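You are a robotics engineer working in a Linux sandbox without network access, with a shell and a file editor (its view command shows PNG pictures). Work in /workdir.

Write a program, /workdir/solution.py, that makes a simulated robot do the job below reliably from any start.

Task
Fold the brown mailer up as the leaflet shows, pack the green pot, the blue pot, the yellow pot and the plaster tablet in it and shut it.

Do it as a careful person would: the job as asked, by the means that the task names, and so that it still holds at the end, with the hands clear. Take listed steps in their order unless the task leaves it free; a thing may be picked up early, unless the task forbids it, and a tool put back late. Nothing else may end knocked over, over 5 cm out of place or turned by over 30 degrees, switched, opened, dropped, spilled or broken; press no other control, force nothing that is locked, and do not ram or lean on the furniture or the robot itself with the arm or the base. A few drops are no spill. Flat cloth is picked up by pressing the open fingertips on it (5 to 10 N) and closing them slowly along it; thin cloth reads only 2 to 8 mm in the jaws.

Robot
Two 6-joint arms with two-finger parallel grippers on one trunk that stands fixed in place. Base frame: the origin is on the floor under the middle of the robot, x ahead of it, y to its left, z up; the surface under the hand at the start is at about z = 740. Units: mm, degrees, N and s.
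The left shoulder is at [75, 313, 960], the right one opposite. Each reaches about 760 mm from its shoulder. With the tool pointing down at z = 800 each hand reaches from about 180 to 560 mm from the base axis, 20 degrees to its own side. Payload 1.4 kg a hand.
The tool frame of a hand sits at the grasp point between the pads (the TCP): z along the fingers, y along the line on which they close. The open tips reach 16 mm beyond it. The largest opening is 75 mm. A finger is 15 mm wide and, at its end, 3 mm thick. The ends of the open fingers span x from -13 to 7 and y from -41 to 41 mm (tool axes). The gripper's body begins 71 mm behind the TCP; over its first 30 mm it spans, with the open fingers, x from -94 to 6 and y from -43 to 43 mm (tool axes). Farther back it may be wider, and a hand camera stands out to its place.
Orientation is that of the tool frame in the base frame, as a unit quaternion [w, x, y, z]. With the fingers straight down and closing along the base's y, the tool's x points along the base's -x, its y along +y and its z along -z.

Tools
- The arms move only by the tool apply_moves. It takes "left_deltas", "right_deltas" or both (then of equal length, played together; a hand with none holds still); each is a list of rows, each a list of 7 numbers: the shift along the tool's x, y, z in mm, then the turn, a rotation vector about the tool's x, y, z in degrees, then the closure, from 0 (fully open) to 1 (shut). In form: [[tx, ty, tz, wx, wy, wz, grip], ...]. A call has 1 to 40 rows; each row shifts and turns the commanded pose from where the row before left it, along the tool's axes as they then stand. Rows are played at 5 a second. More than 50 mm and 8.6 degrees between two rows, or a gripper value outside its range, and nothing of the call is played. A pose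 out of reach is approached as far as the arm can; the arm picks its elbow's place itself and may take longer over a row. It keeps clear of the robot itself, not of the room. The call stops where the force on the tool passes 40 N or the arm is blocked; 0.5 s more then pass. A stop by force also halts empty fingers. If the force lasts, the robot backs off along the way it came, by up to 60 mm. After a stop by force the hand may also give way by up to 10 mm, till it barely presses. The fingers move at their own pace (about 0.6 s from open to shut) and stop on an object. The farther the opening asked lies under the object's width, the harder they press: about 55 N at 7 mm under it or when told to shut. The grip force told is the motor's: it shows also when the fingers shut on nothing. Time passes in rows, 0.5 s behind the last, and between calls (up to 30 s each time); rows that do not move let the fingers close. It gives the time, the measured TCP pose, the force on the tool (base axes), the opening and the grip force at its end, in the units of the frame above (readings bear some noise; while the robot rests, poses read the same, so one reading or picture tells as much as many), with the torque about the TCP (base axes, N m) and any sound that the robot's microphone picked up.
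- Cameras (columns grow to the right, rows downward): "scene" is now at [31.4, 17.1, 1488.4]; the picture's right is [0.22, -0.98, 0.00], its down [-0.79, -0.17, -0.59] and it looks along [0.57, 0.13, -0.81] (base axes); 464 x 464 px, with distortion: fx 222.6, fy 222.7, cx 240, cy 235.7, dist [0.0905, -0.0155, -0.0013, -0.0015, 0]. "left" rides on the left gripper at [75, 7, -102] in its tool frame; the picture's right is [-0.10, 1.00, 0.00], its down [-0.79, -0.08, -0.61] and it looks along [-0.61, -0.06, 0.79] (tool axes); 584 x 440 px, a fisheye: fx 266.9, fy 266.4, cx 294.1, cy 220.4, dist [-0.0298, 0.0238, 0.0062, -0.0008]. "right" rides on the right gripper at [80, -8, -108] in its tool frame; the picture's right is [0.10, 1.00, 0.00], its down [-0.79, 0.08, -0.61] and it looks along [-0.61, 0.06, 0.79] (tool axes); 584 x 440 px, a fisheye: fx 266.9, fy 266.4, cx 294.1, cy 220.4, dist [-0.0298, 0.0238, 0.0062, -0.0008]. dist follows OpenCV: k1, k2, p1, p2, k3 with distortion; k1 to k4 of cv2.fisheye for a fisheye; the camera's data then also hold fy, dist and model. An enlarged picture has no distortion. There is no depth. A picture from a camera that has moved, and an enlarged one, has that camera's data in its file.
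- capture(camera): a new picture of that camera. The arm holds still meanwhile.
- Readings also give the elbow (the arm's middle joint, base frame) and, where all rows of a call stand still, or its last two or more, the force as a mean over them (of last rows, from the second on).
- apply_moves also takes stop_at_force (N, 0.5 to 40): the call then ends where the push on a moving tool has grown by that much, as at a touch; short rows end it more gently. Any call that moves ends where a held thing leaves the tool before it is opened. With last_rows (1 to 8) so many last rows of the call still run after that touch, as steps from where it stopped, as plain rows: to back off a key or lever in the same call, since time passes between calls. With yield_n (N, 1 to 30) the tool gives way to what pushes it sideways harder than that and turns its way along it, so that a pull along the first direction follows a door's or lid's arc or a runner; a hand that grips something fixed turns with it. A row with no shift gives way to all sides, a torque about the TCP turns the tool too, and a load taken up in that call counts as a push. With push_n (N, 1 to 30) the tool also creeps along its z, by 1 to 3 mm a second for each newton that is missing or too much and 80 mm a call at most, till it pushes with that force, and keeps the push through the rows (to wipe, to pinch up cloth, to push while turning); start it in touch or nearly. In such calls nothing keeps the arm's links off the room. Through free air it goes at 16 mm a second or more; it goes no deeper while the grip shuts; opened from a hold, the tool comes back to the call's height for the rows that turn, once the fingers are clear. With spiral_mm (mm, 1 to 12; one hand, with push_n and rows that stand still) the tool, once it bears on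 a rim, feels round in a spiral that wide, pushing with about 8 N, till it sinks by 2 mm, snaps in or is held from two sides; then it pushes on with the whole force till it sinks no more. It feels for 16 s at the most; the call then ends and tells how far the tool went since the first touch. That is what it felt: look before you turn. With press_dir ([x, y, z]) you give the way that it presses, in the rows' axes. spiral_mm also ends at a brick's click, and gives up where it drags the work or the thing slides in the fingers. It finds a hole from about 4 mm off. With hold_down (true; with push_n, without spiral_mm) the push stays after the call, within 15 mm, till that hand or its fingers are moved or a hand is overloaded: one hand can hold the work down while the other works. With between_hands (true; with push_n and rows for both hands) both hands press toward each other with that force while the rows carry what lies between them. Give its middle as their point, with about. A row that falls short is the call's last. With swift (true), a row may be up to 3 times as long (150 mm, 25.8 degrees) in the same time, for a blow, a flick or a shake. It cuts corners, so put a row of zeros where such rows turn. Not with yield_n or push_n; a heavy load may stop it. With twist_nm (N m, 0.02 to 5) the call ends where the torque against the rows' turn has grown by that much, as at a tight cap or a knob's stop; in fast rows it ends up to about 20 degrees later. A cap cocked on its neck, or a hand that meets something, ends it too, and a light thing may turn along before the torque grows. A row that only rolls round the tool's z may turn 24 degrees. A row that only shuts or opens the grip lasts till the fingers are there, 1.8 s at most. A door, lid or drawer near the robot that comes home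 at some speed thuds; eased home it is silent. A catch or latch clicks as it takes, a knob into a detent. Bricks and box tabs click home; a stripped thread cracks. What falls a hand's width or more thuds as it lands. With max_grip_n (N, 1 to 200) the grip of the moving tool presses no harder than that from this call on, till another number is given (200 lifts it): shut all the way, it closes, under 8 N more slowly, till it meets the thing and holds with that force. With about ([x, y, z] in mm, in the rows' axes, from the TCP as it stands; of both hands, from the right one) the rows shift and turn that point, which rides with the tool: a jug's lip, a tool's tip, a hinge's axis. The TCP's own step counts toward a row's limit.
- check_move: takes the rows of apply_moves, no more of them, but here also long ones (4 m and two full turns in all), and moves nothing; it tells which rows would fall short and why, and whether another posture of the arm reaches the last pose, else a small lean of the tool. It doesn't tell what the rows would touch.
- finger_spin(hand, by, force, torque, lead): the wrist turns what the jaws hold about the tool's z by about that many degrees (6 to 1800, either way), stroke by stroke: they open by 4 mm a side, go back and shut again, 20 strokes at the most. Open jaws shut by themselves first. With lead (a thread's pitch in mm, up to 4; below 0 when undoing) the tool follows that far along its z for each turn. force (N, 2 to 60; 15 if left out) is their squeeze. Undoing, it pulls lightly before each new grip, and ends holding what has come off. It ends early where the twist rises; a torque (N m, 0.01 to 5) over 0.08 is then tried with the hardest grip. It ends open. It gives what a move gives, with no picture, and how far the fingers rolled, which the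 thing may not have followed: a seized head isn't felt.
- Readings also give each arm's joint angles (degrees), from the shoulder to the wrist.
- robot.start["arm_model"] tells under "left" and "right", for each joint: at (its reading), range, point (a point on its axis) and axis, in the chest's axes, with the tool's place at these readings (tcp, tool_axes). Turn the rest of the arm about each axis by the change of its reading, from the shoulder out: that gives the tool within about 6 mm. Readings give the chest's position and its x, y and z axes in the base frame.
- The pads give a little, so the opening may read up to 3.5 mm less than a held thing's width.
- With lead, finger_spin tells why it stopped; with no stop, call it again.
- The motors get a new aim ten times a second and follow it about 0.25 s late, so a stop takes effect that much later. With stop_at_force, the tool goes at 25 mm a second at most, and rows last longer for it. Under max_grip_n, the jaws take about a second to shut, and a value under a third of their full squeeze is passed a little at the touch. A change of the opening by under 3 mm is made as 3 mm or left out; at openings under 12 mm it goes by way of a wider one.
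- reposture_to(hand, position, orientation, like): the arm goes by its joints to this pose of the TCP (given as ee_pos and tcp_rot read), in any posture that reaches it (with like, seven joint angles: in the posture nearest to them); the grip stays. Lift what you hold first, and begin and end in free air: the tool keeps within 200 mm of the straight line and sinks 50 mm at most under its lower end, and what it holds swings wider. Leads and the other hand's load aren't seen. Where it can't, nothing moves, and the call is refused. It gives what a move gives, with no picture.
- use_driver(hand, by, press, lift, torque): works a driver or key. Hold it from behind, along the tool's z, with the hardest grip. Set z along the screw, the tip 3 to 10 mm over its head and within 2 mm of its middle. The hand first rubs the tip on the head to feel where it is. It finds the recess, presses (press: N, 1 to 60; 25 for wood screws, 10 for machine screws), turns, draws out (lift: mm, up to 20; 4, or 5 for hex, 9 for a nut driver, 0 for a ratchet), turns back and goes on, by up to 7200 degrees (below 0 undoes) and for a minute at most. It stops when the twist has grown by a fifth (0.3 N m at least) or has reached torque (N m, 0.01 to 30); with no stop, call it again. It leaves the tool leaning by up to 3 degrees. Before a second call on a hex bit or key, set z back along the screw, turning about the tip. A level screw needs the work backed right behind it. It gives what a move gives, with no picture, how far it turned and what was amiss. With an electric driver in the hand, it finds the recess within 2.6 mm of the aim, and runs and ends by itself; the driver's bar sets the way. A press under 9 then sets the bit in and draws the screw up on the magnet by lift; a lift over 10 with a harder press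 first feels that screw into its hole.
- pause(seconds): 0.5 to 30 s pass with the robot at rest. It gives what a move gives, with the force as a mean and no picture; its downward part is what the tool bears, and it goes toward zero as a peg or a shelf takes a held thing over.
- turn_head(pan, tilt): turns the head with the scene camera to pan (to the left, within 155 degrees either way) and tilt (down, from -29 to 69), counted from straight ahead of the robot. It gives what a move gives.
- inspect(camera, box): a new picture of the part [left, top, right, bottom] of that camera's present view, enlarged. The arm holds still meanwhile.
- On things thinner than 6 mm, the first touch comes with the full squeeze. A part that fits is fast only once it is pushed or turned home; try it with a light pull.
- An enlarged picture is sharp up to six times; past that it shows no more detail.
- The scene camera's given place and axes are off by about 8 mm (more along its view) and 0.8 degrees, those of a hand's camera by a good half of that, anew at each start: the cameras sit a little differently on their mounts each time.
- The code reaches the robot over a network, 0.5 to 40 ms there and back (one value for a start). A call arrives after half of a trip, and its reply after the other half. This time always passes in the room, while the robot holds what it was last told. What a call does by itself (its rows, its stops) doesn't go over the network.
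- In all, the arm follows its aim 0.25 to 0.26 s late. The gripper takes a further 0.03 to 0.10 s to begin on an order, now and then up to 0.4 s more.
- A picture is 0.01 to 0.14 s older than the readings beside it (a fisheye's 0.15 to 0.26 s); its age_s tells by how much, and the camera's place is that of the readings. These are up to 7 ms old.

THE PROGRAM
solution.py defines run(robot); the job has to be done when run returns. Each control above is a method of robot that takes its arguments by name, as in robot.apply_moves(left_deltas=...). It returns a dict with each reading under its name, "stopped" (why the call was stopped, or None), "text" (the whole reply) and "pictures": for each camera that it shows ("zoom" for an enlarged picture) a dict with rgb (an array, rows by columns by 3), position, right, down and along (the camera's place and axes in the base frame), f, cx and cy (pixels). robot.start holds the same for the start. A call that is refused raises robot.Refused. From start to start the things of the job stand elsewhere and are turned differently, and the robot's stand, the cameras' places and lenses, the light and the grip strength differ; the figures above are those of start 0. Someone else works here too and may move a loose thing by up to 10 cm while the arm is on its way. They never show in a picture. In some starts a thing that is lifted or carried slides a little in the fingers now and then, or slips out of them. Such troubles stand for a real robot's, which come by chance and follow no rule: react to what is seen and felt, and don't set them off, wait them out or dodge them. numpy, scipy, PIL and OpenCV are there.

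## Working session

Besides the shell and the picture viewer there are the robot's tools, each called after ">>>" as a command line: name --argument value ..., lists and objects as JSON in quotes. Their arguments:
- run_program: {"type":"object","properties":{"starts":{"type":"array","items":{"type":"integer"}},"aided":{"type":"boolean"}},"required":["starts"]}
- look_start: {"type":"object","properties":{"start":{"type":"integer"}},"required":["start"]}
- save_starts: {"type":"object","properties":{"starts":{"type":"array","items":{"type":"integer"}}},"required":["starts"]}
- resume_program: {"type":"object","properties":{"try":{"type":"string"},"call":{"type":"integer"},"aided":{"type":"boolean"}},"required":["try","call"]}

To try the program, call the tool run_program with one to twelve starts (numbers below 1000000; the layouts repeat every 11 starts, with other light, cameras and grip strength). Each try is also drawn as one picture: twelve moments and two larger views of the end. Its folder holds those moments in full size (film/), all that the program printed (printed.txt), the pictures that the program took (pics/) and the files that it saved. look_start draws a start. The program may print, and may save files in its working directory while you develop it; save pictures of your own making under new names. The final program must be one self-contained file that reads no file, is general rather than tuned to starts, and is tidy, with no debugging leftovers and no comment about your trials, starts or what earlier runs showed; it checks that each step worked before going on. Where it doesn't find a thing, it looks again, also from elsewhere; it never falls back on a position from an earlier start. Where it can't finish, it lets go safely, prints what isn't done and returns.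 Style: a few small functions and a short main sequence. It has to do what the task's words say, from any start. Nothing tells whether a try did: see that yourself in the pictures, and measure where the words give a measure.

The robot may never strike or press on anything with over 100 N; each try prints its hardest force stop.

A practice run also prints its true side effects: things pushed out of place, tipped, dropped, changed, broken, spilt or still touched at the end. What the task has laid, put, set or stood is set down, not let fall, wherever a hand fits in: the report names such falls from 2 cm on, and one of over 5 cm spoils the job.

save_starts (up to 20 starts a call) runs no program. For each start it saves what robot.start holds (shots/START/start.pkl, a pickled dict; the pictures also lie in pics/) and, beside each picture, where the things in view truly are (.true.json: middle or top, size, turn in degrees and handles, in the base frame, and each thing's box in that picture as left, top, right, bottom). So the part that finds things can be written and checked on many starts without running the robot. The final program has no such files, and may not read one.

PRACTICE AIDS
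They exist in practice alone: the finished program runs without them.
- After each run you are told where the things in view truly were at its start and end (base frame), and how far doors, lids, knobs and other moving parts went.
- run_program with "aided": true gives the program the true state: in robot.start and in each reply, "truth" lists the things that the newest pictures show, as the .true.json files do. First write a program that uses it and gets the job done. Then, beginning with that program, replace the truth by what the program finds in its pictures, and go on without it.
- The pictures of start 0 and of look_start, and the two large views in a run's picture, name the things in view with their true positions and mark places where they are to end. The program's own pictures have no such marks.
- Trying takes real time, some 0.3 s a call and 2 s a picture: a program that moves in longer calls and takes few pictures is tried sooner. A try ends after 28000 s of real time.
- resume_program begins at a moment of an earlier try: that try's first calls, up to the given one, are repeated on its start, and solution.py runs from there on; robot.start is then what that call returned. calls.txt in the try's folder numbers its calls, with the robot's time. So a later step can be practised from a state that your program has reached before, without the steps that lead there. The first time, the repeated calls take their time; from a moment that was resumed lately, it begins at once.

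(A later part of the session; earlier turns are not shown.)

>>> run_program --starts '[0,1,2,3,4,5,6,7,8,10]' --aided true

```text
start 0: the program ran to its end; ended at 682 s after 380 calls; force stops 0; side effects: none; picture: runs/076_start0/film.png
truly, at the start (base frame, mm): brown mailer middle [416.0, 61.0, 741.0], turned -94.0 degrees; green pot middle [593.0, 257.0, 754.0], turned 108.0 degrees; brown mailer inside top [420.0, 60.0, 743.0], turned -94.0 degrees; blue pot middle [528.0, 335.0, 754.0], turned 101.0 degrees; yellow pot middle [586.0, -125.0, 754.0], turned 15.0 degrees; plaster tablet middle [559.0, -211.0, 750.0], turned -95.0 degrees; tall blue weir middle [500.0, -400.0, 784.0], turned -90.0 degrees; middle yellow weir middle [500.0, -440.0, 779.0], turned -90.0 degrees; trap lid middle [388.0, -595.0, 753.0], turned -90.0 degrees; low green weir middle [500.0, -360.0, 774.0], turned -90.0 degrees; trap tank middle [570.0, -609.0, 792.0], turned -90.0 degrees; brown mailer left inner wall middle [428.0, 246.0, 741.0], turned to 0.0 degrees (shut 90.0, open 0.0); brown mailer right inner wall middle [404.0, -125.0, 741.0], turned to 0.0 degrees (shut 90.0, open 0.0); brown mailer left wall top middle [426.0, 218.0, 741.0], turned to 0.0 degrees (shut 90.0, open 0.0); plate middle [680.0, 690.0, 831.0], turned 90.0 degrees; brown mailer left front ear middle [351.0, 186.0, 741.0], turned to -0.0 degrees (shut 90.0, open 0.0)
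truly, at the end (base frame, mm): brown mailer middle [408.0, 40.0, 741.0], turned -84.0 degrees; green pot middle [406.0, -20.0, 757.0], turned 28.0 degrees; brown mailer inside top [412.0, 40.0, 743.0], turned -84.0 degrees; blue pot middle [408.0, 17.0, 757.0], turned 17.0 degrees; yellow pot middle [406.0, 58.0, 757.0], turned 88.0 degrees; plaster tablet middle [402.0, 100.0, 753.0], turned 4.0 degrees; tall blue weir middle [500.0, -400.0, 784.0], turned -90.0 degrees; middle yellow weir middle [500.0, -440.0, 779.0], turned -90.0 degrees; low green weir middle [500.0, -360.0, 774.0], turned -90.0 degrees; trap lid middle [388.0, -595.0, 753.0], turned -90.0 degrees; brown mailer left wall top middle [398.0, 139.0, 793.0], turned to 81.6 degrees (shut 90.0, open 0.0); brown mailer left front ear middle [370.0, 136.0, 766.0], turned to 89.4 degrees (shut 90.0, open 0.0); brown mailer left outer wall middle [398.0, 143.0, 767.0], turned to 89.5 degrees (shut 90.0, open 0.0); brown mailer left inner wall middle [399.0, 135.0, 769.0], turned to 97.5 degrees (shut 90.0, open 0.0); brown mailer left lid wing middle [400.0, 128.0, 772.0], turned to 100.0 degrees (shut 90.0, open 0.0); trap tank middle [570.0, -609.0, 792.0], turned -90.0 degrees
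truly, parts that move: brown mailer left inner wall turns from 90 (shut) to 0 (open) degrees: 0 at the start, 0 to 109.3 on the way, 97.5 at the end; brown mailer right inner wall turns from 90 (shut) to 0 (open) degrees: 0 at the start, 0 to 101.3 on the way, 99.3 at the end; brown mailer left wall top turns from 90 (shut) to 0 (open) degrees: 0 at the start, 0 to 89.2 on the way, 81.6 at the end; brown mailer left front ear turns from 90 (shut) to 0 (open) degrees: -0 at the start, -0 to 172 on the way, 89.4 at the end; brown mailer left outer wall turns from 90 (shut) to 0 (open) degrees: -0 at the start, -2 to 90.8 on the way, 89.5 at the end; brown mailer left back ear turns from 90 (shut) to 0 (open) degrees: 0 at the start, -5.6 to 172 on the way, 89.4 at the end; brown mailer left lid wing turns from 90 (shut) to 0 (open) degrees: 0 at the start, -0.6 to 167.3 on the way, 100 at the end; brown mailer back wall turns from 90 (shut) to 0 (open) degrees: -0 at the start, -0.1 to 140.1 on the way, 91.4 at the end
all done
last shut fails

start 1: the program ran to its end; ended at 671 s after 380 calls; force stops 0; side effects: none; picture: runs/076_start1/film.png
truly, at the start (base frame, mm): brown mailer middle [437.0, 119.0, 741.0], turned -81.0 degrees; green pot middle [666.0, 391.0, 754.0], turned 88.0 degrees; brown mailer inside top [441.0, 119.0, 743.0], turned -81.0 degrees; blue pot middle [406.0, 400.0, 754.0], turned 85.0 degrees; yellow pot middle [614.0, -112.0, 754.0], turned -114.0 degrees; plaster tablet middle [485.0, -141.0, 750.0], turned -28.0 degrees; trap lid middle [438.0, -545.0, 753.0], turned -90.0 degrees; brown mailer left front ear middle [345.0, 226.0, 741.0], turned to -0.0 degrees (shut 90.0, open 0.0); brown mailer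 left wall top middle [411.0, 274.0, 741.0], turned to 0.0 degrees (shut 90.0, open 0.0); brown mailer left inner wall middle [407.0, 302.0, 741.0], turned to 0.0 degrees (shut 90.0, open 0.0); middle yellow weir middle [550.0, -390.0, 779.0], turned -90.0 degrees; brown mailer left outer wall middle [416.0, 246.0, 741.0], turned to -0.0 degrees (shut 90.0, open 0.0); tall blue weir middle [550.0, -350.0, 784.0], turned -90.0 degrees; low green weir middle [550.0, -310.0, 774.0], turned -90.0 degrees; brown mailer front wall middle [363.0, 107.0, 741.0], turned to 0.0 degrees (shut 90.0, open 0.0); brown mailer left back ear middle [489.0, 250.0, 741.0], turned to 0.0 degrees (shut 90.0, open 0.0)
truly, at the end (base frame, mm): brown mailer middle [422.0, 46.0, 741.0], turned -88.0 degrees; green pot middle [429.0, -14.0, 757.0], turned -8.0 degrees; brown mailer inside top [426.0, 46.0, 743.0], turned -88.0 degrees; blue pot middle [428.0, 25.0, 757.0], turned -15.0 degrees; yellow pot middle [421.0, 65.0, 757.0], turned -45.0 degrees; plaster tablet middle [421.0, 111.0, 753.0], turned 1.0 degrees; trap lid middle [438.0, -545.0, 753.0], turned -90.0 degrees; middle yellow weir middle [550.0, -390.0, 779.0], turned -90.0 degrees; tall blue weir middle [550.0, -350.0, 784.0], turned -90.0 degrees; brown mailer left wall top middle [418.0, 146.0, 793.0], turned to 81.4 degrees (shut 90.0, open 0.0); low green weir middle [550.0, -310.0, 774.0], turned -90.0 degrees; brown mailer left front ear middle [389.0, 145.0, 766.0], turned to 89.4 degrees (shut 90.0, open 0.0); brown mailer left outer wall middle [417.0, 149.0, 767.0], turned to 89.5 degrees (shut 90.0, open 0.0); brown mailer left inner wall middle [418.0, 142.0, 769.0], turned to 97.7 degrees (shut 90.0, open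 0.0); brown mailer left lid wing middle [419.0, 134.0, 772.0], turned to 101.1 degrees (shut 90.0, open 0.0); brown mailer right wall top middle [426.0, -54.0, 793.0], turned to 87.0 degrees (shut 90.0, open 0.0)
truly, parts that move: brown mailer left front ear turns from 90 (shut) to 0 (open) degrees: -0 at the start, -0 to 172 on the way, 89.4 at the end; brown mailer left wall top turns from 90 (shut) to 0 (open) degrees: 0 at the start, 0 to 98.3 on the way, 81.4 at the end; brown mailer left inner wall turns from 90 (shut) to 0 (open) degrees: 0 at the start, 0 to 105.5 on the way, 97.7 at the end; brown mailer left outer wall turns from 90 (shut) to 0 (open) degrees: -0 at the start, -2 to 90.8 on the way, 89.5 at the end; brown mailer front wall turns from 90 (shut) to 0 (open) degrees: 0 at the start, 0 to 92.9 on the way, 89.1 at the end; brown mailer left back ear turns from 90 (shut) to 0 (open) degrees: 0 at the start, -5.7 to 172 on the way, 89.4 at the end; brown mailer back wall turns from 90 (shut) to 0 (open) degrees: -0 at the start, -0 to 140.1 on the way, 91.4 at the end; brown mailer lid turns from 90 (shut) to 0 (open) degrees: -0 at the start, -1.4 to 91.4 on the way, 91.4 at the end
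all done
last shut fails

start 2: the program ran to its end; ended at 649 s after 364 calls; force stops 0; side effects: none; picture: runs/076_start2/film.png
truly, at the start (base frame, mm): brown mailer middle [436.0, 67.0, 741.0], turned -69.0 degrees; green pot middle [342.0, 322.0, 754.0], turned -88.0 degrees; brown mailer inside top [439.0, 68.0, 743.0], turned -69.0 degrees; blue pot middle [583.0, 287.0, 754.0], turned -149.0 degrees; yellow pot middle [532.0, -233.0, 754.0], turned 127.0 degrees; plaster tablet middle [340.0, -190.0, 750.0], turned 94.0 degrees; brown mailer left wall top middle [379.0, 214.0, 741.0], turned to 0.0 degrees (shut 90.0, open 0.0); brown mailer left inner wall middle [369.0, 240.0, 741.0], turned to 0.0 degrees (shut 90.0, open 0.0); brown mailer left front ear middle [324.0, 154.0, 741.0], turned to -0.0 degrees (shut 90.0, open 0.0); brown mailer left outer wall middle [389.0, 187.0, 741.0], turned to -0.0 degrees (shut 90.0, open 0.0); brown mailer left back ear middle [460.0, 206.0, 741.0], turned to 0.0 degrees (shut 90.0, open 0.0); brown mailer front wall middle [366.0, 40.0, 741.0], turned to 0.0 degrees (shut 90.0, open 0.0); brown mailer right front ear middle [411.0, -72.0, 741.0], turned to -0.0 degrees (shut 90.0, open 0.0); brown mailer left lid wing middle [534.0, 223.0, 741.0], turned to 0.0 degrees (shut 90.0, open 0.0); brown mailer back wall middle [505.0, 94.0, 741.0], turned to -0.0 degrees (shut 90.0, open 0.0); brown mailer right outer wall middle [482.0, -54.0, 741.0], turned to -0.0 degrees (shut 90.0, open 0.0)
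truly, at the end (base frame, mm): brown mailer middle [407.0, 46.0, 741.0], turned -86.0 degrees; green pot middle [413.0, -17.0, 757.0], turned -178.0 degrees; brown mailer inside top [411.0, 47.0, 743.0], turned -86.0 degrees; blue pot middle [409.0, 23.0, 757.0], turned 126.0 degrees; yellow pot middle [406.0, 63.0, 757.0], turned -148.0 degrees; plaster tablet middle [405.0, 107.0, 753.0], turned -177.0 degrees; tall blue weir middle [500.0, -400.0, 784.0], turned -90.0 degrees; middle yellow weir middle [500.0, -440.0, 779.0], turned -90.0 degrees; low green weir middle [500.0, -360.0, 774.0], turned -90.0 degrees; trap lid middle [388.0, -595.0, 753.0], turned -90.0 degrees; brown mailer left wall top middle [400.0, 146.0, 793.0], turned to 86.3 degrees (shut 90.0, open 0.0); brown mailer left front ear middle [372.0, 144.0, 766.0], turned to 89.4 degrees (shut 90.0, open 0.0); brown mailer left outer wall middle [400.0, 150.0, 767.0], turned to 89.4 degrees (shut 90.0, open 0.0); brown mailer left inner wall middle [400.0, 143.0, 768.0], turned to 92.9 degrees (shut 90.0, open 0.0); brown mailer left lid wing middle [402.0, 135.0, 772.0], turned to 100.5 degrees (shut 90.0, open 0.0); trap tank middle [570.0, -609.0, 792.0], turned -90.0 degrees
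truly, parts that move: brown mailer left wall top turns from 90 (shut) to 0 (open) degrees: 0 at the start, 0 to 98.4 on the way, 86.3 at the end; brown mailer left inner wall turns from 90 (shut) to 0 (open) degrees: 0 at the start, 0 to 100.2 on the way, 92.9 at the end; brown mailer left front ear turns from 90 (shut) to 0 (open) degrees: -0 at the start, -0 to 172 on the way, 89.4 at the end; brown mailer left outer wall turns from 90 (shut) to 0 (open) degrees: -0 at the start, -1.9 to 90.7 on the way, 89.4 at the end; brown mailer left back ear turns from 90 (shut) to 0 (open) degrees: 0 at the start, -5.6 to 169.2 on the way, 89.4 at the end; brown mailer front wall turns from 90 (shut) to 0 (open) degrees: 0 at the start, 0 to 92.9 on the way, 89.1 at the end; brown mailer right front ear turns from 90 (shut) to 0 (open) degrees: -0 at the start, -0.7 to 172 on the way, 89.4 at the end; brown mailer left lid wing turns from 90 (shut) to 0 (open) degrees: 0 at the start, 0 to 168.3 on the way, 100.5 at the end
all done
last shut fails

start 3: the program ran to its end; ended at 372 s after 229 calls; force stops 0; side effects: none; picture: runs/076_start3/film.png
truly, at the start (base frame, mm): brown mailer middle [546.0, 142.0, 741.0], turned 94.0 degrees; green pot middle [653.0, 344.0, 754.0], turned 71.0 degrees; brown mailer inside top [542.0, 142.0, 743.0], turned 94.0 degrees; blue pot middle [538.0, 375.0, 754.0], turned 69.0 degrees; yellow pot middle [485.0, -148.0, 754.0], turned -66.0 degrees; plaster tablet middle [590.0, -258.0, 750.0], turned 106.0 degrees; brown mailer right lid wing middle [391.0, 241.0, 741.0], turned to 0.0 degrees (shut 90.0, open 0.0); brown mailer tuck flap middle [330.0, 126.0, 741.0], turned to -0.0 degrees (shut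 90.0, open 0.0); brown mailer lid middle [399.0, 131.0, 741.0], turned to -0.0 degrees (shut 90.0, open 0.0); trap lid middle [438.0, -595.0, 753.0], turned -90.0 degrees; middle yellow weir middle [550.0, -440.0, 779.0], turned -90.0 degrees; brown mailer right back ear middle [465.0, 257.0, 741.0], turned to 0.0 degrees (shut 90.0, open 0.0); tall blue weir middle [550.0, -400.0, 784.0], turned -90.0 degrees; brown mailer back wall middle [472.0, 136.0, 741.0], turned to -0.0 degrees (shut 90.0, open 0.0); low green weir middle [550.0, -360.0, 774.0], turned -90.0 degrees; brown mailer right outer wall middle [537.0, 270.0, 741.0], turned to -0.0 degrees (shut 90.0, open 0.0)
truly, at the end (base frame, mm): brown mailer middle [445.0, 56.0, 742.0], turned -110.0 degrees; green pot middle [348.0, 365.0, 754.0], turned 80.0 degrees; brown mailer inside top [448.0, 55.0, 743.0], turned -110.0 degrees; blue pot middle [422.0, 340.0, 754.0], turned 66.0 degrees; yellow pot middle [511.0, -270.0, 754.0], turned -82.0 degrees; plaster tablet middle [590.0, -258.0, 750.0], turned 106.0 degrees; tall blue weir middle [550.0, -400.0, 784.0], turned -90.0 degrees; middle yellow weir middle [550.0, -440.0, 779.0], turned -90.0 degrees; low green weir middle [550.0, -360.0, 774.0], turned -90.0 degrees; trap lid middle [438.0, -595.0, 753.0], turned -90.0 degrees; brown mailer left front ear middle [418.0, 195.0, 742.0], turned to -0.0 degrees (shut 90.0, open 0.0); brown mailer left inner wall middle [510.0, 230.0, 742.0], turned to -0.0 degrees (shut 90.0, open 0.0); brown mailer right inner wall middle [379.0, -118.0, 742.0], turned to 0.0 degrees (shut 90.0, open 0.0); brown mailer left wall top middle [500.0, 204.0, 742.0], turned to 0.3 degrees (shut 90.0, open 0.0); brown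 mailer left outer wall middle [490.0, 177.0, 742.0], turned to 0.1 degrees (shut 90.0, open 0.0); brown mailer right wall top middle [389.0, -92.0, 742.0], turned to 0.0 degrees (shut 90.0, open 0.0)
truly, parts that move: brown mailer right lid wing turns from 90 (shut) to 0 (open) degrees: 0 at the start, 0 to 0.3 on the way, 0.3 at the end; brown mailer tuck flap turns from 90 (shut) to 0 (open) degrees: -0 at the start, -0 to 0.1 on the way, 0 at the end; brown mailer lid turns from 90 (shut) to 0 (open) degrees: -0 at the start, -0 to 0.2 on the way, 0.2 at the end; brown mailer right back ear turns from 90 (shut) to 0 (open) degrees: 0 at the start, 0 to 0.3 on the way, 0.3 at the end; brown mailer back wall turns from 90 (shut) to 0 (open) degrees: -0 at the start, -0.2 to 3.8 on the way, -0.2 at the end; brown mailer right outer wall turns from 90 (shut) to 0 (open) degrees: -0 at the start, -0 to 0.6 on the way, 0.6 at the end; brown mailer right inner wall turns from 90 (shut) to 0 (open) degrees: 0 at the start, 0 to 0.1 on the way, 0 at the end; brown mailer right wall top turns from 90 (shut) to 0 (open) degrees: 0 at the start, -0.1 to 0.2 on the way, 0 at the end
last walls fails walls walls walls

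start 4: the program ran to its end; ended at 670 s after 374 calls; force stops 0; side effects: none; picture: runs/076_start4/film.png
truly, at the start (base frame, mm): brown mailer middle [490.0, 81.0, 741.0], turned -116.0 degrees; green pot middle [663.0, 235.0, 754.0], turned -34.0 degrees; brown mailer inside top [494.0, 79.0, 743.0], turned -116.0 degrees; blue pot middle [499.0, 378.0, 754.0], turned 138.0 degrees; yellow pot middle [496.0, -136.0, 754.0], turned -46.0 degrees; plaster tablet middle [512.0, -251.0, 750.0], turned 88.0 degrees; brown mailer front wall middle [424.0, 114.0, 741.0], turned to 0.0 degrees (shut 90.0, open 0.0); brown mailer left front ear middle [479.0, 222.0, 741.0], turned to -0.0 degrees (shut 90.0, open 0.0); brown mailer right front ear middle [371.0, 5.0, 741.0], turned to -0.0 degrees (shut 90.0, open 0.0); brown mailer left outer wall middle [548.0, 196.0, 741.0], turned to -0.0 degrees (shut 90.0, open 0.0); brown mailer left wall top middle [560.0, 222.0, 741.0], turned to 0.0 degrees (shut 90.0, open 0.0); trap lid middle [488.0, -545.0, 753.0], turned -90.0 degrees; brown mailer left inner wall middle [573.0, 247.0, 741.0], turned to 0.0 degrees (shut 90.0, open 0.0); brown mailer right outer wall middle [433.0, -34.0, 741.0], turned to -0.0 degrees (shut 90.0, open 0.0); brown mailer back wall middle [557.0, 48.0, 741.0], turned to -0.0 degrees (shut 90.0, open 0.0); brown mailer left back ear middle [609.0, 157.0, 741.0], turned to 0.0 degrees (shut 90.0, open 0.0)
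truly, at the end (base frame, mm): brown mailer middle [394.0, 44.0, 741.0], turned -95.0 degrees; brown mailer inside top [398.0, 44.0, 743.0], turned -95.0 degrees; blue pot middle [397.0, 21.0, 757.0], turned 38.0 degrees; yellow pot middle [394.0, 67.0, 757.0], turned 18.0 degrees; plaster tablet middle [399.0, 107.0, 753.0], turned 173.0 degrees; trap lid middle [488.0, -545.0, 753.0], turned -90.0 degrees; brown mailer left wall top middle [402.0, 144.0, 793.0], turned to 81.3 degrees (shut 90.0, open 0.0); brown mailer left front ear middle [374.0, 146.0, 766.0], turned to 89.4 degrees (shut 90.0, open 0.0); brown mailer left outer wall middle [402.0, 147.0, 767.0], turned to 89.5 degrees (shut 90.0, open 0.0); brown mailer left inner wall middle [402.0, 140.0, 769.0], turned to 97.8 degrees (shut 90.0, open 0.0); brown mailer left lid wing middle [402.0, 133.0, 772.0], turned to 99.7 degrees (shut 90.0, open 0.0); middle yellow weir middle [600.0, -390.0, 779.0], turned -90.0 degrees; tall blue weir middle [600.0, -350.0, 784.0], turned -90.0 degrees; low green weir middle [600.0, -310.0, 774.0], turned -90.0 degrees; brown mailer right wall top middle [385.0, -56.0, 793.0], turned to 84.1 degrees (shut 90.0, open 0.0); brown mailer right outer wall middle [385.0, -59.0, 767.0], turned to 89.5 degrees (shut 90.0, open 0.0)
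truly, parts that move: brown mailer front wall turns from 90 (shut) to 0 (open) degrees: 0 at the start, -0.1 to 92.8 on the way, 89 at the end; brown mailer left front ear turns from 90 (shut) to 0 (open) degrees: -0 at the start, -0 to 172 on the way, 89.4 at the end; brown mailer right front ear turns from 90 (shut) to 0 (open) degrees: -0 at the start, -0.7 to 172 on the way, 89.4 at the end; brown mailer left outer wall turns from 90 (shut) to 0 (open) degrees: -0 at the start, -1.9 to 90.8 on the way, 89.5 at the end; brown mailer left wall top turns from 90 (shut) to 0 (open) degrees: 0 at the start, 0 to 98.1 on the way, 81.3 at the end; brown mailer left inner wall turns from 90 (shut) to 0 (open) degrees: 0 at the start, 0 to 99.4 on the way, 97.8 at the end; brown mailer right outer wall turns from 90 (shut) to 0 (open) degrees: -0 at the start, -0 to 90.8 on the way, 89.5 at the end; brown mailer back wall turns from 90 (shut) to 0 (open) degrees: -0 at the start, -0 to 140.8 on the way, 91.5 at the end
all done
last shut fails

start 5: the program ran to its end; ended at 477 s after 252 calls; force stops 2, the hardest at 40 N; side effects: none; picture: runs/076_start5/film.png
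truly, at the start (base frame, mm): brown mailer middle [441.0, -25.0, 741.0], turned -90.0 degrees; green pot middle [515.0, 218.0, 754.0], turned 84.0 degrees; brown mailer inside top [445.0, -25.0, 743.0], turned -90.0 degrees; blue pot middle [615.0, 246.0, 754.0], turned -45.0 degrees; yellow pot middle [630.0, -264.0, 754.0], turned -81.0 degrees; plaster tablet middle [435.0, -302.0, 750.0], turned -66.0 degrees; trap lid middle [438.0, -645.0, 753.0], turned -90.0 degrees; tall blue weir middle [550.0, -450.0, 784.0], turned -90.0 degrees; middle yellow weir middle [550.0, -490.0, 779.0], turned -90.0 degrees; low green weir middle [550.0, -410.0, 774.0], turned -90.0 degrees; brown mailer right inner wall middle [440.0, -211.0, 741.0], turned to 0.0 degrees (shut 90.0, open 0.0); brown mailer right wall top middle [440.0, -183.0, 741.0], turned to 0.0 degrees (shut 90.0, open 0.0); brown mailer right front ear middle [367.0, -146.0, 741.0], turned to -0.0 degrees (shut 90.0, open 0.0); brown mailer left inner wall middle [441.0, 160.0, 741.0], turned to 0.0 degrees (shut 90.0, open 0.0); brown mailer right outer wall middle [441.0, -154.0, 741.0], turned to -0.0 degrees (shut 90.0, open 0.0); brown mailer left wall top middle [441.0, 132.0, 741.0], turned to 0.0 degrees (shut 90.0, open 0.0)
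truly, at the end (base frame, mm): brown mailer middle [365.0, -23.0, 741.0], turned -87.0 degrees; green pot middle [495.0, 302.0, 754.0], turned 75.0 degrees; brown mailer inside top [369.0, -23.0, 743.0], turned -87.0 degrees; blue pot middle [393.0, 288.0, 754.0], turned -41.0 degrees; yellow pot middle [630.0, -264.0, 754.0], turned -81.0 degrees; plaster tablet middle [435.0, -302.0, 750.0], turned -66.0 degrees; brown mailer right lid wing middle [418.0, -130.0, 841.0], turned to -0.5 degrees (shut 90.0, open 0.0); tall blue weir middle [550.0, -450.0, 784.0], turned -90.0 degrees; low green weir middle [550.0, -410.0, 774.0], turned -90.0 degrees; brown mailer right wall top middle [370.0, -123.0, 793.0], turned to 88.2 degrees (shut 90.0, open 0.0); middle yellow weir middle [550.0, -490.0, 779.0], turned -90.0 degrees; brown mailer right outer wall middle [370.0, -126.0, 767.0], turned to 89.4 degrees (shut 90.0, open 0.0); brown mailer right inner wall middle [370.0, -119.0, 768.0], turned to 91.0 degrees (shut 90.0, open 0.0); brown mailer left wall top middle [358.0, 113.0, 785.0], turned to 19.3 degrees (shut 90.0, open 0.0); trap lid middle [438.0, -645.0, 753.0], turned -90.0 degrees; brown mailer left inner wall middle [359.0, 95.0, 804.0], turned to 67.8 degrees (shut 90.0, open 0.0)
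truly, parts that move: brown mailer right inner wall turns from 90 (shut) to 0 (open) degrees: 0 at the start, 0 to 108.2 on the way, 91 at the end; brown mailer right wall top turns from 90 (shut) to 0 (open) degrees: 0 at the start, 0 to 98.3 on the way, 88.2 at the end; brown mailer right front ear turns from 90 (shut) to 0 (open) degrees: -0 at the start, -0.7 to 172 on the way, 89.4 at the end; brown mailer left inner wall turns from 90 (shut) to 0 (open) degrees: 0 at the start, 0 to 118.9 on the way, 67.8 at the end; brown mailer right outer wall turns from 90 (shut) to 0 (open) degrees: -0 at the start, -0 to 90.8 on the way, 89.4 at the end; brown mailer left wall top turns from 90 (shut) to 0 (open) degrees: 0 at the start, -2.5 to 98.7 on the way, 19.3 at the end; brown mailer left front ear turns from 90 (shut) to 0 (open) degrees: -0 at the start, -0 to 172 on the way, 99.1 at the end; brown mailer left outer wall turns from 90 (shut) to 0 (open) degrees: -0 at the start, -1.7 to 90.8 on the way, 51.9 at the end
last rollL fails rollL rollL rollL

start 6: the program ran to its end; ended at 320 s after 215 calls; force stops 0; side effects: none; picture: runs/076_start6/film.png
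truly, at the start (base frame, mm): brown mailer middle [400.0, -26.0, 741.0], turned -118.0 degrees; green pot middle [348.0, 265.0, 754.0], turned 46.0 degrees; brown mailer inside top [404.0, -28.0, 743.0], turned -118.0 degrees; blue pot middle [561.0, 302.0, 754.0], turned 134.0 degrees; yellow pot middle [297.0, -377.0, 754.0], turned 50.0 degrees; plaster tablet middle [426.0, -239.0, 750.0], turned -130.0 degrees; brown mailer left front ear middle [392.0, 115.0, 741.0], turned to -0.0 degrees (shut 90.0, open 0.0); brown mailer front wall middle [334.0, 8.0, 741.0], turned to 0.0 degrees (shut 90.0, open 0.0); brown mailer right outer wall middle [340.0, -140.0, 741.0], turned to -0.0 degrees (shut 90.0, open 0.0); brown mailer right wall top middle [326.0, -166.0, 741.0], turned to 0.0 degrees (shut 90.0, open 0.0); brown mailer right front ear middle [279.0, -99.0, 741.0], turned to -0.0 degrees (shut 90.0, open 0.0); brown mailer right inner wall middle [313.0, -191.0, 741.0], turned to 0.0 degrees (shut 90.0, open 0.0); brown mailer left outer wall middle [461.0, 88.0, 741.0], turned to -0.0 degrees (shut 90.0, open 0.0); brown mailer right back ear middle [408.0, -167.0, 741.0], turned to 0.0 degrees (shut 90.0, open 0.0); brown mailer left wall top middle [474.0, 113.0, 741.0], turned to 0.0 degrees (shut 90.0, open 0.0); brown mailer left inner wall middle [487.0, 138.0, 741.0], turned to 0.0 degrees (shut 90.0, open 0.0)
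truly, at the end (base frame, mm): brown mailer middle [404.0, 27.0, 742.0], turned -112.0 degrees; green pot middle [354.0, 293.0, 754.0], turned 51.0 degrees; brown mailer inside top [408.0, 25.0, 743.0], turned -112.0 degrees; blue pot middle [561.0, 302.0, 754.0], turned 134.0 degrees; yellow pot middle [297.0, -377.0, 754.0], turned 50.0 degrees; plaster tablet middle [497.0, -318.0, 750.0], turned -93.0 degrees; tall blue weir middle [450.0, -450.0, 784.0], turned -90.0 degrees; low green weir middle [450.0, -410.0, 774.0], turned -90.0 degrees; middle yellow weir middle [450.0, -490.0, 779.0], turned -90.0 degrees; trap lid middle [338.0, -645.0, 753.0], turned -90.0 degrees; brown mailer left front ear middle [382.0, 166.0, 742.0], turned to 0.4 degrees (shut 90.0, open 0.0); brown mailer right inner wall middle [334.0, -145.0, 742.0], turned to -0.0 degrees (shut 90.0, open 0.0); brown mailer left inner wall middle [474.0, 199.0, 742.0], turned to -0.0 degrees (shut 90.0, open 0.0); brown mailer right wall top middle [344.0, -119.0, 742.0], turned to -0.0 degrees (shut 90.0, open 0.0); brown mailer left wall top middle [464.0, 173.0, 742.0], turned to -0.0 degrees (shut 90.0, open 0.0); brown mailer left outer wall middle [453.0, 146.0, 742.0], turned to 0.1 degrees (shut 90.0, open 0.0)
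truly, parts that move: brown mailer left front ear turns from 90 (shut) to 0 (open) degrees: -0 at the start, -0 to 1.2 on the way, 0.4 at the end; brown mailer front wall turns from 90 (shut) to 0 (open) degrees: 0 at the start, 0 to 1.3 on the way, 1.3 at the end; brown mailer right outer wall turns from 90 (shut) to 0 (open) degrees: -0 at the start, -0 to 0.5 on the way, 0.5 at the end; brown mailer right wall top turns from 90 (shut) to 0 (open) degrees: 0 at the start, 0 to 0 on the way, -0 at the end; brown mailer right front ear turns from 90 (shut) to 0 (open) degrees: -0 at the start, -0 to -0 on the way, 0 at the end; brown mailer right inner wall turns from 90 (shut) to 0 (open) degrees: 0 at the start, 0 to 0 on the way, -0 at the end; brown mailer left outer wall turns from 90 (shut) to 0 (open) degrees: -0 at the start, -0 to 0.1 on the way, 0.1 at the end; brown mailer right back ear turns from 90 (shut) to 0 (open) degrees: 0 at the start, 0 to 0.3 on the way, 0.3 at the end
last walls fails walls walls walls

start 7: the program ran to its end; ended at 756 s after 437 calls; force stops 0; side effects: none; picture: runs/076_start7/film.png
truly, at the start (base frame, mm): brown mailer middle [482.0, 59.0, 741.0], turned 135.0 degrees; green pot middle [510.0, 243.0, 754.0], turned 5.0 degrees; brown mailer inside top [479.0, 57.0, 743.0], turned 135.0 degrees; blue pot middle [625.0, 227.0, 754.0], turned -115.0 degrees; yellow pot middle [387.0, -287.0, 754.0], turned 50.0 degrees; plaster tablet middle [548.0, -275.0, 750.0], turned -179.0 degrees; brown mailer tuck flap middle [329.0, -95.0, 741.0], turned to -0.0 degrees (shut 90.0, open 0.0); brown mailer lid middle [378.0, -46.0, 741.0], turned to -0.0 degrees (shut 90.0, open 0.0); brown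 mailer right lid wing middle [299.0, 31.0, 741.0], turned to 0.0 degrees (shut 90.0, open 0.0); brown mailer back wall middle [429.0, 6.0, 741.0], turned to -0.0 degrees (shut 90.0, open 0.0); brown mailer left lid wing middle [456.0, -123.0, 741.0], turned to 0.0 degrees (shut 90.0, open 0.0); brown mailer right back ear middle [344.0, 92.0, 741.0], turned to 0.0 degrees (shut 90.0, open 0.0); brown mailer left back ear middle [516.0, -78.0, 741.0], turned to 0.0 degrees (shut 90.0, open 0.0); brown mailer right outer wall middle [390.0, 150.0, 741.0], turned to -0.0 degrees (shut 90.0, open 0.0); brown mailer right wall top middle [369.0, 170.0, 741.0], turned to 0.0 degrees (shut 90.0, open 0.0); brown mailer right inner wall middle [349.0, 190.0, 741.0], turned to 0.0 degrees (shut 90.0, open 0.0)
truly, at the end (base frame, mm): brown mailer middle [399.0, -37.0, 741.0], turned -90.0 degrees; green pot middle [401.0, -93.0, 757.0], turned -78.0 degrees; brown mailer inside top [403.0, -37.0, 743.0], turned -90.0 degrees; blue pot middle [402.0, -55.0, 757.0], turned 172.0 degrees; yellow pot middle [400.0, -19.0, 757.0], turned 134.0 degrees; plaster tablet middle [402.0, 17.0, 753.0], turned 177.0 degrees; low green weir middle [550.0, -460.0, 774.0], turned -90.0 degrees; tall blue weir middle [550.0, -500.0, 784.0], turned -90.0 degrees; brown mailer right wall top middle [398.0, -137.0, 793.0], turned to 81.6 degrees (shut 90.0, open 0.0); brown mailer right front ear middle [370.0, -137.0, 766.0], turned to 89.4 degrees (shut 90.0, open 0.0); middle yellow weir middle [550.0, -540.0, 779.0], turned -90.0 degrees; brown mailer right outer wall middle [398.0, -140.0, 767.0], turned to 89.5 degrees (shut 90.0, open 0.0); brown mailer right inner wall middle [398.0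, -133.0, 769.0], turned to 97.5 degrees (shut 90.0, open 0.0); brown mailer right lid wing middle [399.0, -127.0, 772.0], turned to 95.2 degrees (shut 90.0, open 0.0); brown mailer left wall top middle [399.0, 64.0, 793.0], turned to 81.0 degrees (shut 90.0, open 0.0); brown mailer left front ear middle [371.0, 64.0, 766.0], turned to 89.4 degrees (shut 90.0, open 0.0)
truly, parts that move: brown mailer tuck flap turns from 90 (shut) to 0 (open) degrees: -0 at the start, -1.5 to 131.9 on the way, 88.2 at the end; brown mailer lid turns from 90 (shut) to 0 (open) degrees: -0 at the start, -1.5 to 91.3 on the way, 91.3 at the end; brown mailer right lid wing turns from 90 (shut) to 0 (open) degrees: 0 at the start, -0.3 to 165.5 on the way, 95.2 at the end; brown mailer back wall turns from 90 (shut) to 0 (open) degrees: -0 at the start, -0 to 140.3 on the way, 91.5 at the end; brown mailer left lid wing turns from 90 (shut) to 0 (open) degrees: 0 at the start, 0 to 167.9 on the way, 98.9 at the end; brown mailer right back ear turns from 90 (shut) to 0 (open) degrees: 0 at the start, 0 to 172 on the way, 89.4 at the end; brown mailer left back ear turns from 90 (shut) to 0 (open) degrees: 0 at the start, -6.1 to 172 on the way, 89.4 at the end; brown mailer right outer wall turns from 90 (shut) to 0 (open) degrees: -0 at the start, -0 to 93.4 on the way, 89.5 at the end
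all done
last shut fails

start 8: the program ran to its end; ended at 656 s after 366 calls; force stops 0; side effects: none; picture: runs/076_start8/film.png
truly, at the start (base frame, mm): brown mailer middle [362.0, 94.0, 741.0], turned -127.0 degrees; green pot middle [274.0, 293.0, 754.0], turned 148.0 degrees; brown mailer inside top [365.0, 92.0, 743.0], turned -127.0 degrees; blue pot middle [394.0, 297.0, 754.0], turned 88.0 degrees; yellow pot middle [589.0, -264.0, 754.0], turned 10.0 degrees; plaster tablet middle [337.0, -213.0, 750.0], turned 156.0 degrees; brown mailer right wall top middle [267.0, -33.0, 741.0], turned to 0.0 degrees (shut 90.0, open 0.0); brown mailer right inner wall middle [251.0, -55.0, 741.0], turned to 0.0 degrees (shut 90.0, open 0.0); brown mailer right outer wall middle [285.0, -9.0, 741.0], turned to -0.0 degrees (shut 90.0, open 0.0); brown mailer right back ear middle [348.0, -47.0, 741.0], turned to 0.0 degrees (shut 90.0, open 0.0); brown mailer right front ear middle [231.0, 41.0, 741.0], turned to -0.0 degrees (shut 90.0, open 0.0); brown mailer left front ear middle [375.0, 235.0, 741.0], turned to -0.0 degrees (shut 90.0, open 0.0); brown mailer right lid wing middle [415.0, -83.0, 741.0], turned to 0.0 degrees (shut 90.0, open 0.0); brown mailer front wall middle [302.0, 138.0, 741.0], turned to 0.0 degrees (shut 90.0, open 0.0); brown mailer back wall middle [422.0, 50.0, 741.0], turned to -0.0 degrees (shut 90.0, open 0.0); brown mailer left outer wall middle [439.0, 198.0, 741.0], turned to -0.0 degrees (shut 90.0, open 0.0)
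truly, at the end (base frame, mm): brown mailer middle [389.0, 28.0, 741.0], turned -95.0 degrees; green pot middle [384.0, -30.0, 757.0], turned -25.0 degrees; brown mailer inside top [393.0, 28.0, 743.0], turned -95.0 degrees; blue pot middle [394.0, 5.0, 757.0], turned -7.0 degrees; yellow pot middle [390.0, 46.0, 757.0], turned 91.0 degrees; plaster tablet middle [398.0, 90.0, 753.0], turned 174.0 degrees; tall blue weir middle [450.0, -400.0, 784.0], turned -90.0 degrees; middle yellow weir middle [450.0, -440.0, 779.0], turned -90.0 degrees; low green weir middle [450.0, -360.0, 774.0], turned -90.0 degrees; trap lid middle [338.0, -595.0, 753.0], turned -90.0 degrees; brown mailer left wall top middle [398.0, 128.0, 793.0], turned to 84.6 degrees (shut 90.0, open 0.0); brown mailer left front ear middle [370.0, 130.0, 766.0], turned to 89.4 degrees (shut 90.0, open 0.0); brown mailer left outer wall middle [399.0, 131.0, 767.0], turned to 89.5 degrees (shut 90.0, open 0.0); brown mailer left inner wall middle [398.0, 124.0, 768.0], turned to 94.5 degrees (shut 90.0, open 0.0); brown mailer left lid wing middle [398.0, 116.0, 772.0], turned to 100.6 degrees (shut 90.0, open 0.0); trap tank middle [520.0, -609.0, 792.0], turned -90.0 degrees
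truly, parts that move: brown mailer right wall top turns from 90 (shut) to 0 (open) degrees: 0 at the start, 0 to 98.7 on the way, 84.6 at the end; brown mailer right inner wall turns from 90 (shut) to 0 (open) degrees: 0 at the start, 0 to 111.1 on the way, 94.6 at the end; brown mailer right outer wall turns from 90 (shut) to 0 (open) degrees: -0 at the start, -0 to 90.8 on the way, 89.5 at the end; brown mailer right back ear turns from 90 (shut) to 0 (open) degrees: 0 at the start, 0 to 172 on the way, 89.4 at the end; brown mailer right front ear turns from 90 (shut) to 0 (open) degrees: -0 at the start, -0 to 172 on the way, 89.4 at the end; brown mailer left front ear turns from 90 (shut) to 0 (open) degrees: -0 at the start, -0 to 172 on the way, 89.4 at the end; brown mailer right lid wing turns from 90 (shut) to 0 (open) degrees: 0 at the start, 0 to 168.6 on the way, 97.5 at the end; brown mailer front wall turns from 90 (shut) to 0 (open) degrees: 0 at the start, 0 to 92.9 on the way, 89 at the end
all done
last shut fails

start 10: the program ran to its end; ended at 865 s after 500 calls; force stops 0; side effects: none; picture: runs/076_start10/film.png
truly, at the start (base frame, mm): brown mailer middle [557.0, -10.0, 741.0], turned 61.0 degrees; green pot middle [452.0, 253.0, 754.0], turned 21.0 degrees; brown mailer inside top [553.0, -8.0, 743.0], turned 61.0 degrees; blue pot middle [337.0, 216.0, 754.0], turned 168.0 degrees; yellow pot middle [463.0, -281.0, 754.0], turned 83.0 degrees; plaster tablet middle [375.0, -225.0, 750.0], turned -108.0 degrees; tall blue weir middle [500.0, -500.0, 784.0], turned -90.0 degrees; middle yellow weir middle [500.0, -540.0, 779.0], turned -90.0 degrees; brown mailer tuck flap middle [367.0, 95.0, 741.0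], turned to -0.0 degrees (shut 90.0, open 0.0); low green weir middle [500.0, -460.0, 774.0], turned -90.0 degrees; trap lid middle [388.0, -695.0, 753.0], turned -90.0 degrees; brown mailer lid middle [428.0, 61.0, 741.0], turned to -0.0 degrees (shut 90.0, open 0.0); brown mailer right lid wing middle [481.0, 158.0, 741.0], turned to 0.0 degrees (shut 90.0, open 0.0); brown mailer left lid wing middle [374.0, -35.0, 741.0], turned to 0.0 degrees (shut 90.0, open 0.0); brown mailer back wall middle [492.0, 26.0, 741.0], turned to -0.0 degrees (shut 90.0, open 0.0); brown mailer right back ear middle [552.0, 131.0, 741.0], turned to 0.0 degrees (shut 90.0, open 0.0)
truly, at the end (base frame, mm): brown mailer middle [401.0, -41.0, 741.0], turned -97.0 degrees; green pot middle [396.0, -98.0, 757.0], turned -61.0 degrees; brown mailer inside top [405.0, -41.0, 743.0], turned -97.0 degrees; blue pot middle [404.0, -62.0, 757.0], turned 93.0 degrees; yellow pot middle [407.0, -24.0, 757.0], turned 159.0 degrees; plaster tablet middle [409.0, 17.0, 753.0], turned -9.0 degrees; low green weir middle [500.0, -460.0, 774.0], turned -90.0 degrees; tall blue weir middle [500.0, -500.0, 784.0], turned -90.0 degrees; middle yellow weir middle [500.0, -540.0, 779.0], turned -90.0 degrees; brown mailer right wall top middle [389.0, -140.0, 793.0], turned to 84.6 degrees (shut 90.0, open 0.0); brown mailer right front ear middle [361.0, -137.0, 766.0], turned to 89.4 degrees (shut 90.0, open 0.0); brown mailer right outer wall middle [389.0, -144.0, 767.0], turned to 89.5 degrees (shut 90.0, open 0.0); brown mailer right inner wall middle [389.0, -137.0, 768.0], turned to 94.5 degrees (shut 90.0, open 0.0); brown mailer right lid wing middle [391.0, -131.0, 772.0], turned to 95.3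 degrees (shut 90.0, open 0.0); trap lid middle [388.0, -695.0, 753.0], turned -90.0 degrees; brown mailer left wall top middle [412.0, 59.0, 793.0], turned to 80.7 degrees (shut 90.0, open 0.0)
truly, parts that move: brown mailer tuck flap turns from 90 (shut) to 0 (open) degrees: -0 at the start, -0.6 to 122.2 on the way, 88.2 at the end; brown mailer lid turns from 90 (shut) to 0 (open) degrees: -0 at the start, -1.3 to 91.3 on the way, 91.3 at the end; brown mailer right lid wing turns from 90 (shut) to 0 (open) degrees: 0 at the start, 0 to 166.6 on the way, 95.3 at the end; brown mailer left lid wing turns from 90 (shut) to 0 (open) degrees: 0 at the start, -1.5 to 167.5 on the way, 100 at the end; brown mailer back wall turns from 90 (shut) to 0 (open) degrees: -0 at the start, -0 to 140.4 on the way, 91.5 at the end; brown mailer right back ear turns from 90 (shut) to 0 (open) degrees: 0 at the start, 0 to 172 on the way, 89.4 at the end; brown mailer left inner wall turns from 90 (shut) to 0 (open) degrees: 0 at the start, -6.8 to 109.1 on the way, 98.4 at the end; brown mailer left wall top turns from 90 (shut) to 0 (open) degrees: 0 at the start, 0 to 96.4 on the way, 80.7 at the end
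all done
last shut fails rollL rollL
```

```bash
cd /workdir; ls; wc -l src/*.py; cat main_dev.py; cat lg.py
```

```text
__pycache__
all_scene.png
cal3.pkl
calib.pkl
camfit.pkl
camfit2.pkl
clear.py
d1.txt
d2.txt
dev.py
dry.py
dry2.py
dryall.sh
exp_front.py
guard.pkl
hook.py
kin.py
last_backup.pkl
last_caught.pkl
last_clickL.pkl
last_clickR.pkl
last_earsL.pkl
last_earsR.pkl
last_earsR2.pkl
last_flap.pkl
last_half.pkl
last_leftup.pkl
last_over.pkl
last_packed.pkl
last_pinchB.pkl
last_pinched.pkl
last_preR.pkl
last_rails.pkl
last_rightup.pkl
last_rollL.pkl
last_rollR.pkl
last_rolled.pkl
last_rolled2.pkl
last_rolledL.pkl
last_seatedR.pkl
last_shut.pkl
last_straight.pkl
last_top.pkl
last_touch.pkl
last_up.pkl
last_vgrip.pkl
last_walls.pkl
last_wingR.pkl
last_wings.pkl
lg.py
lib.py
log.pkl
m.png
m2.png
main_dev.py
model.py
mont.py
old_state_walls.pkl
pics
rect.py
runs
s2.py
shots
showlog.py
solution.py
src
src_072
src_075
start0
state_backup.pkl
state_caught.pkl
state_clickL.pkl
state_clickR.pkl
state_earsL.pkl
state_earsR.pkl
state_earsR2.pkl
state_flap.pkl
state_flat.pkl
state_half.pkl
state_leftup.pkl
state_over.pkl
state_packed.pkl
state_pinchB.pkl
state_pinched.pkl
state_preR.pkl
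state_rails.pkl
state_rightup.pkl
state_rollL.pkl
state_rollR.pkl
state_rolled.pkl
state_rolled2.pkl
state_rolledL.pkl
state_seatedR.pkl
state_shut.pkl
state_straight.pkl
state_top.pkl
state_touch.pkl
state_up.pkl
state_vgrip.pkl
state_walls.pkl
state_wingR.pkl
state_wings.pkl
steps.py
stiff.pkl
t1.py
t10.py
t11.py
t12.py
t13.py
t14.py
t15.py
t16.py
t17.py
t18.py
t19.py
t2.py
t20.py
t21.py
t22.py
t3.py
t4.py
t5.py
t6.py
t7.py
t8.py
t9.py
x_lift.py
   80 src/a_geom.py
  162 src/b_card.py
  152 src/c_see.py
   99 src/d_arm.py
   91 src/e_find.py
  245 src/f_move.py
  275 src/g_lay.py
  281 src/h_fold.py
  192 src/i_shut.py
   75 src/j_main.py
 1652 total
import sys; sys.path.insert(0,'/workdir')
import hook,traceback
from hook import *
KEYS='survey clear walls earsR side earsL rollR rollL straight green blue yellow tablet straight2 wing shut'.split()
def shots(rig):
    try: rig.from_head(grid(rig.mailer.pose.p,220,220).reshape(-1,3))
    except Exception: pass
def run(robot):
    rig,done=begin(robot,True); fails=[]
    J.print=lambda *a:log('PRINT',str(a)[:200])
    for name,(what,step,hinges) in list(zip(KEYS,STEPS))[KEYS.index(done)+1 if done else 0:]:
        def f(rig):
            if fails.count(name)>=3: raise SystemExit
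            try: step(rig)
            except Trouble as e: fails.append(name); log('TROUBLE',name,str(e)[:90]); shots(rig); raise
        try:
            if not attempt(rig,what,f,hinges): break
        except SystemExit: break
        except Exception: log(traceback.format_exc()); print(traceback.format_exc()[-400:]); break
        checkpoint(rig,name)
    else: print('all done')
    print('last',name,'fails',*fails)
"""python3 lg.py RUN [start|all] [from-step] [to-step] [regex]"""
import sys,glob,re
run=sys.argv[1]; a=sys.argv[2:]+[None]*4
for d in sorted(glob.glob(f'/workdir/runs/{run}_start*'),key=lambda d:int(d.split('start')[1])):
    if a[0] not in(None,'all') and d.split('start')[1] not in a[0].split(','): continue
    L=open(d+'/log.txt').read().split('\n'); print('#',d.split('/')[-1])
    if not a[1]:
        print(' '.join(l.split()[3]+':'+l.split()[0] for l in L if '== done' in l))
        for l in L:
            if 'TROUBLE' in l or 'leant' in l or 'Error' in l or 'letting go' in l or 'out of reach' in l: print(l[:150])
        continue
    on=a[1]=='-'
    for l in L:
        if on and (not a[3] or re.search(a[3],l)): print(re.sub(r' +',' ',l).replace('[ ','[')[:150])
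        if f'== done {a[1]} ' in l: on=True
        if a[2] and f'== done {a[2]} ' in l: break
```

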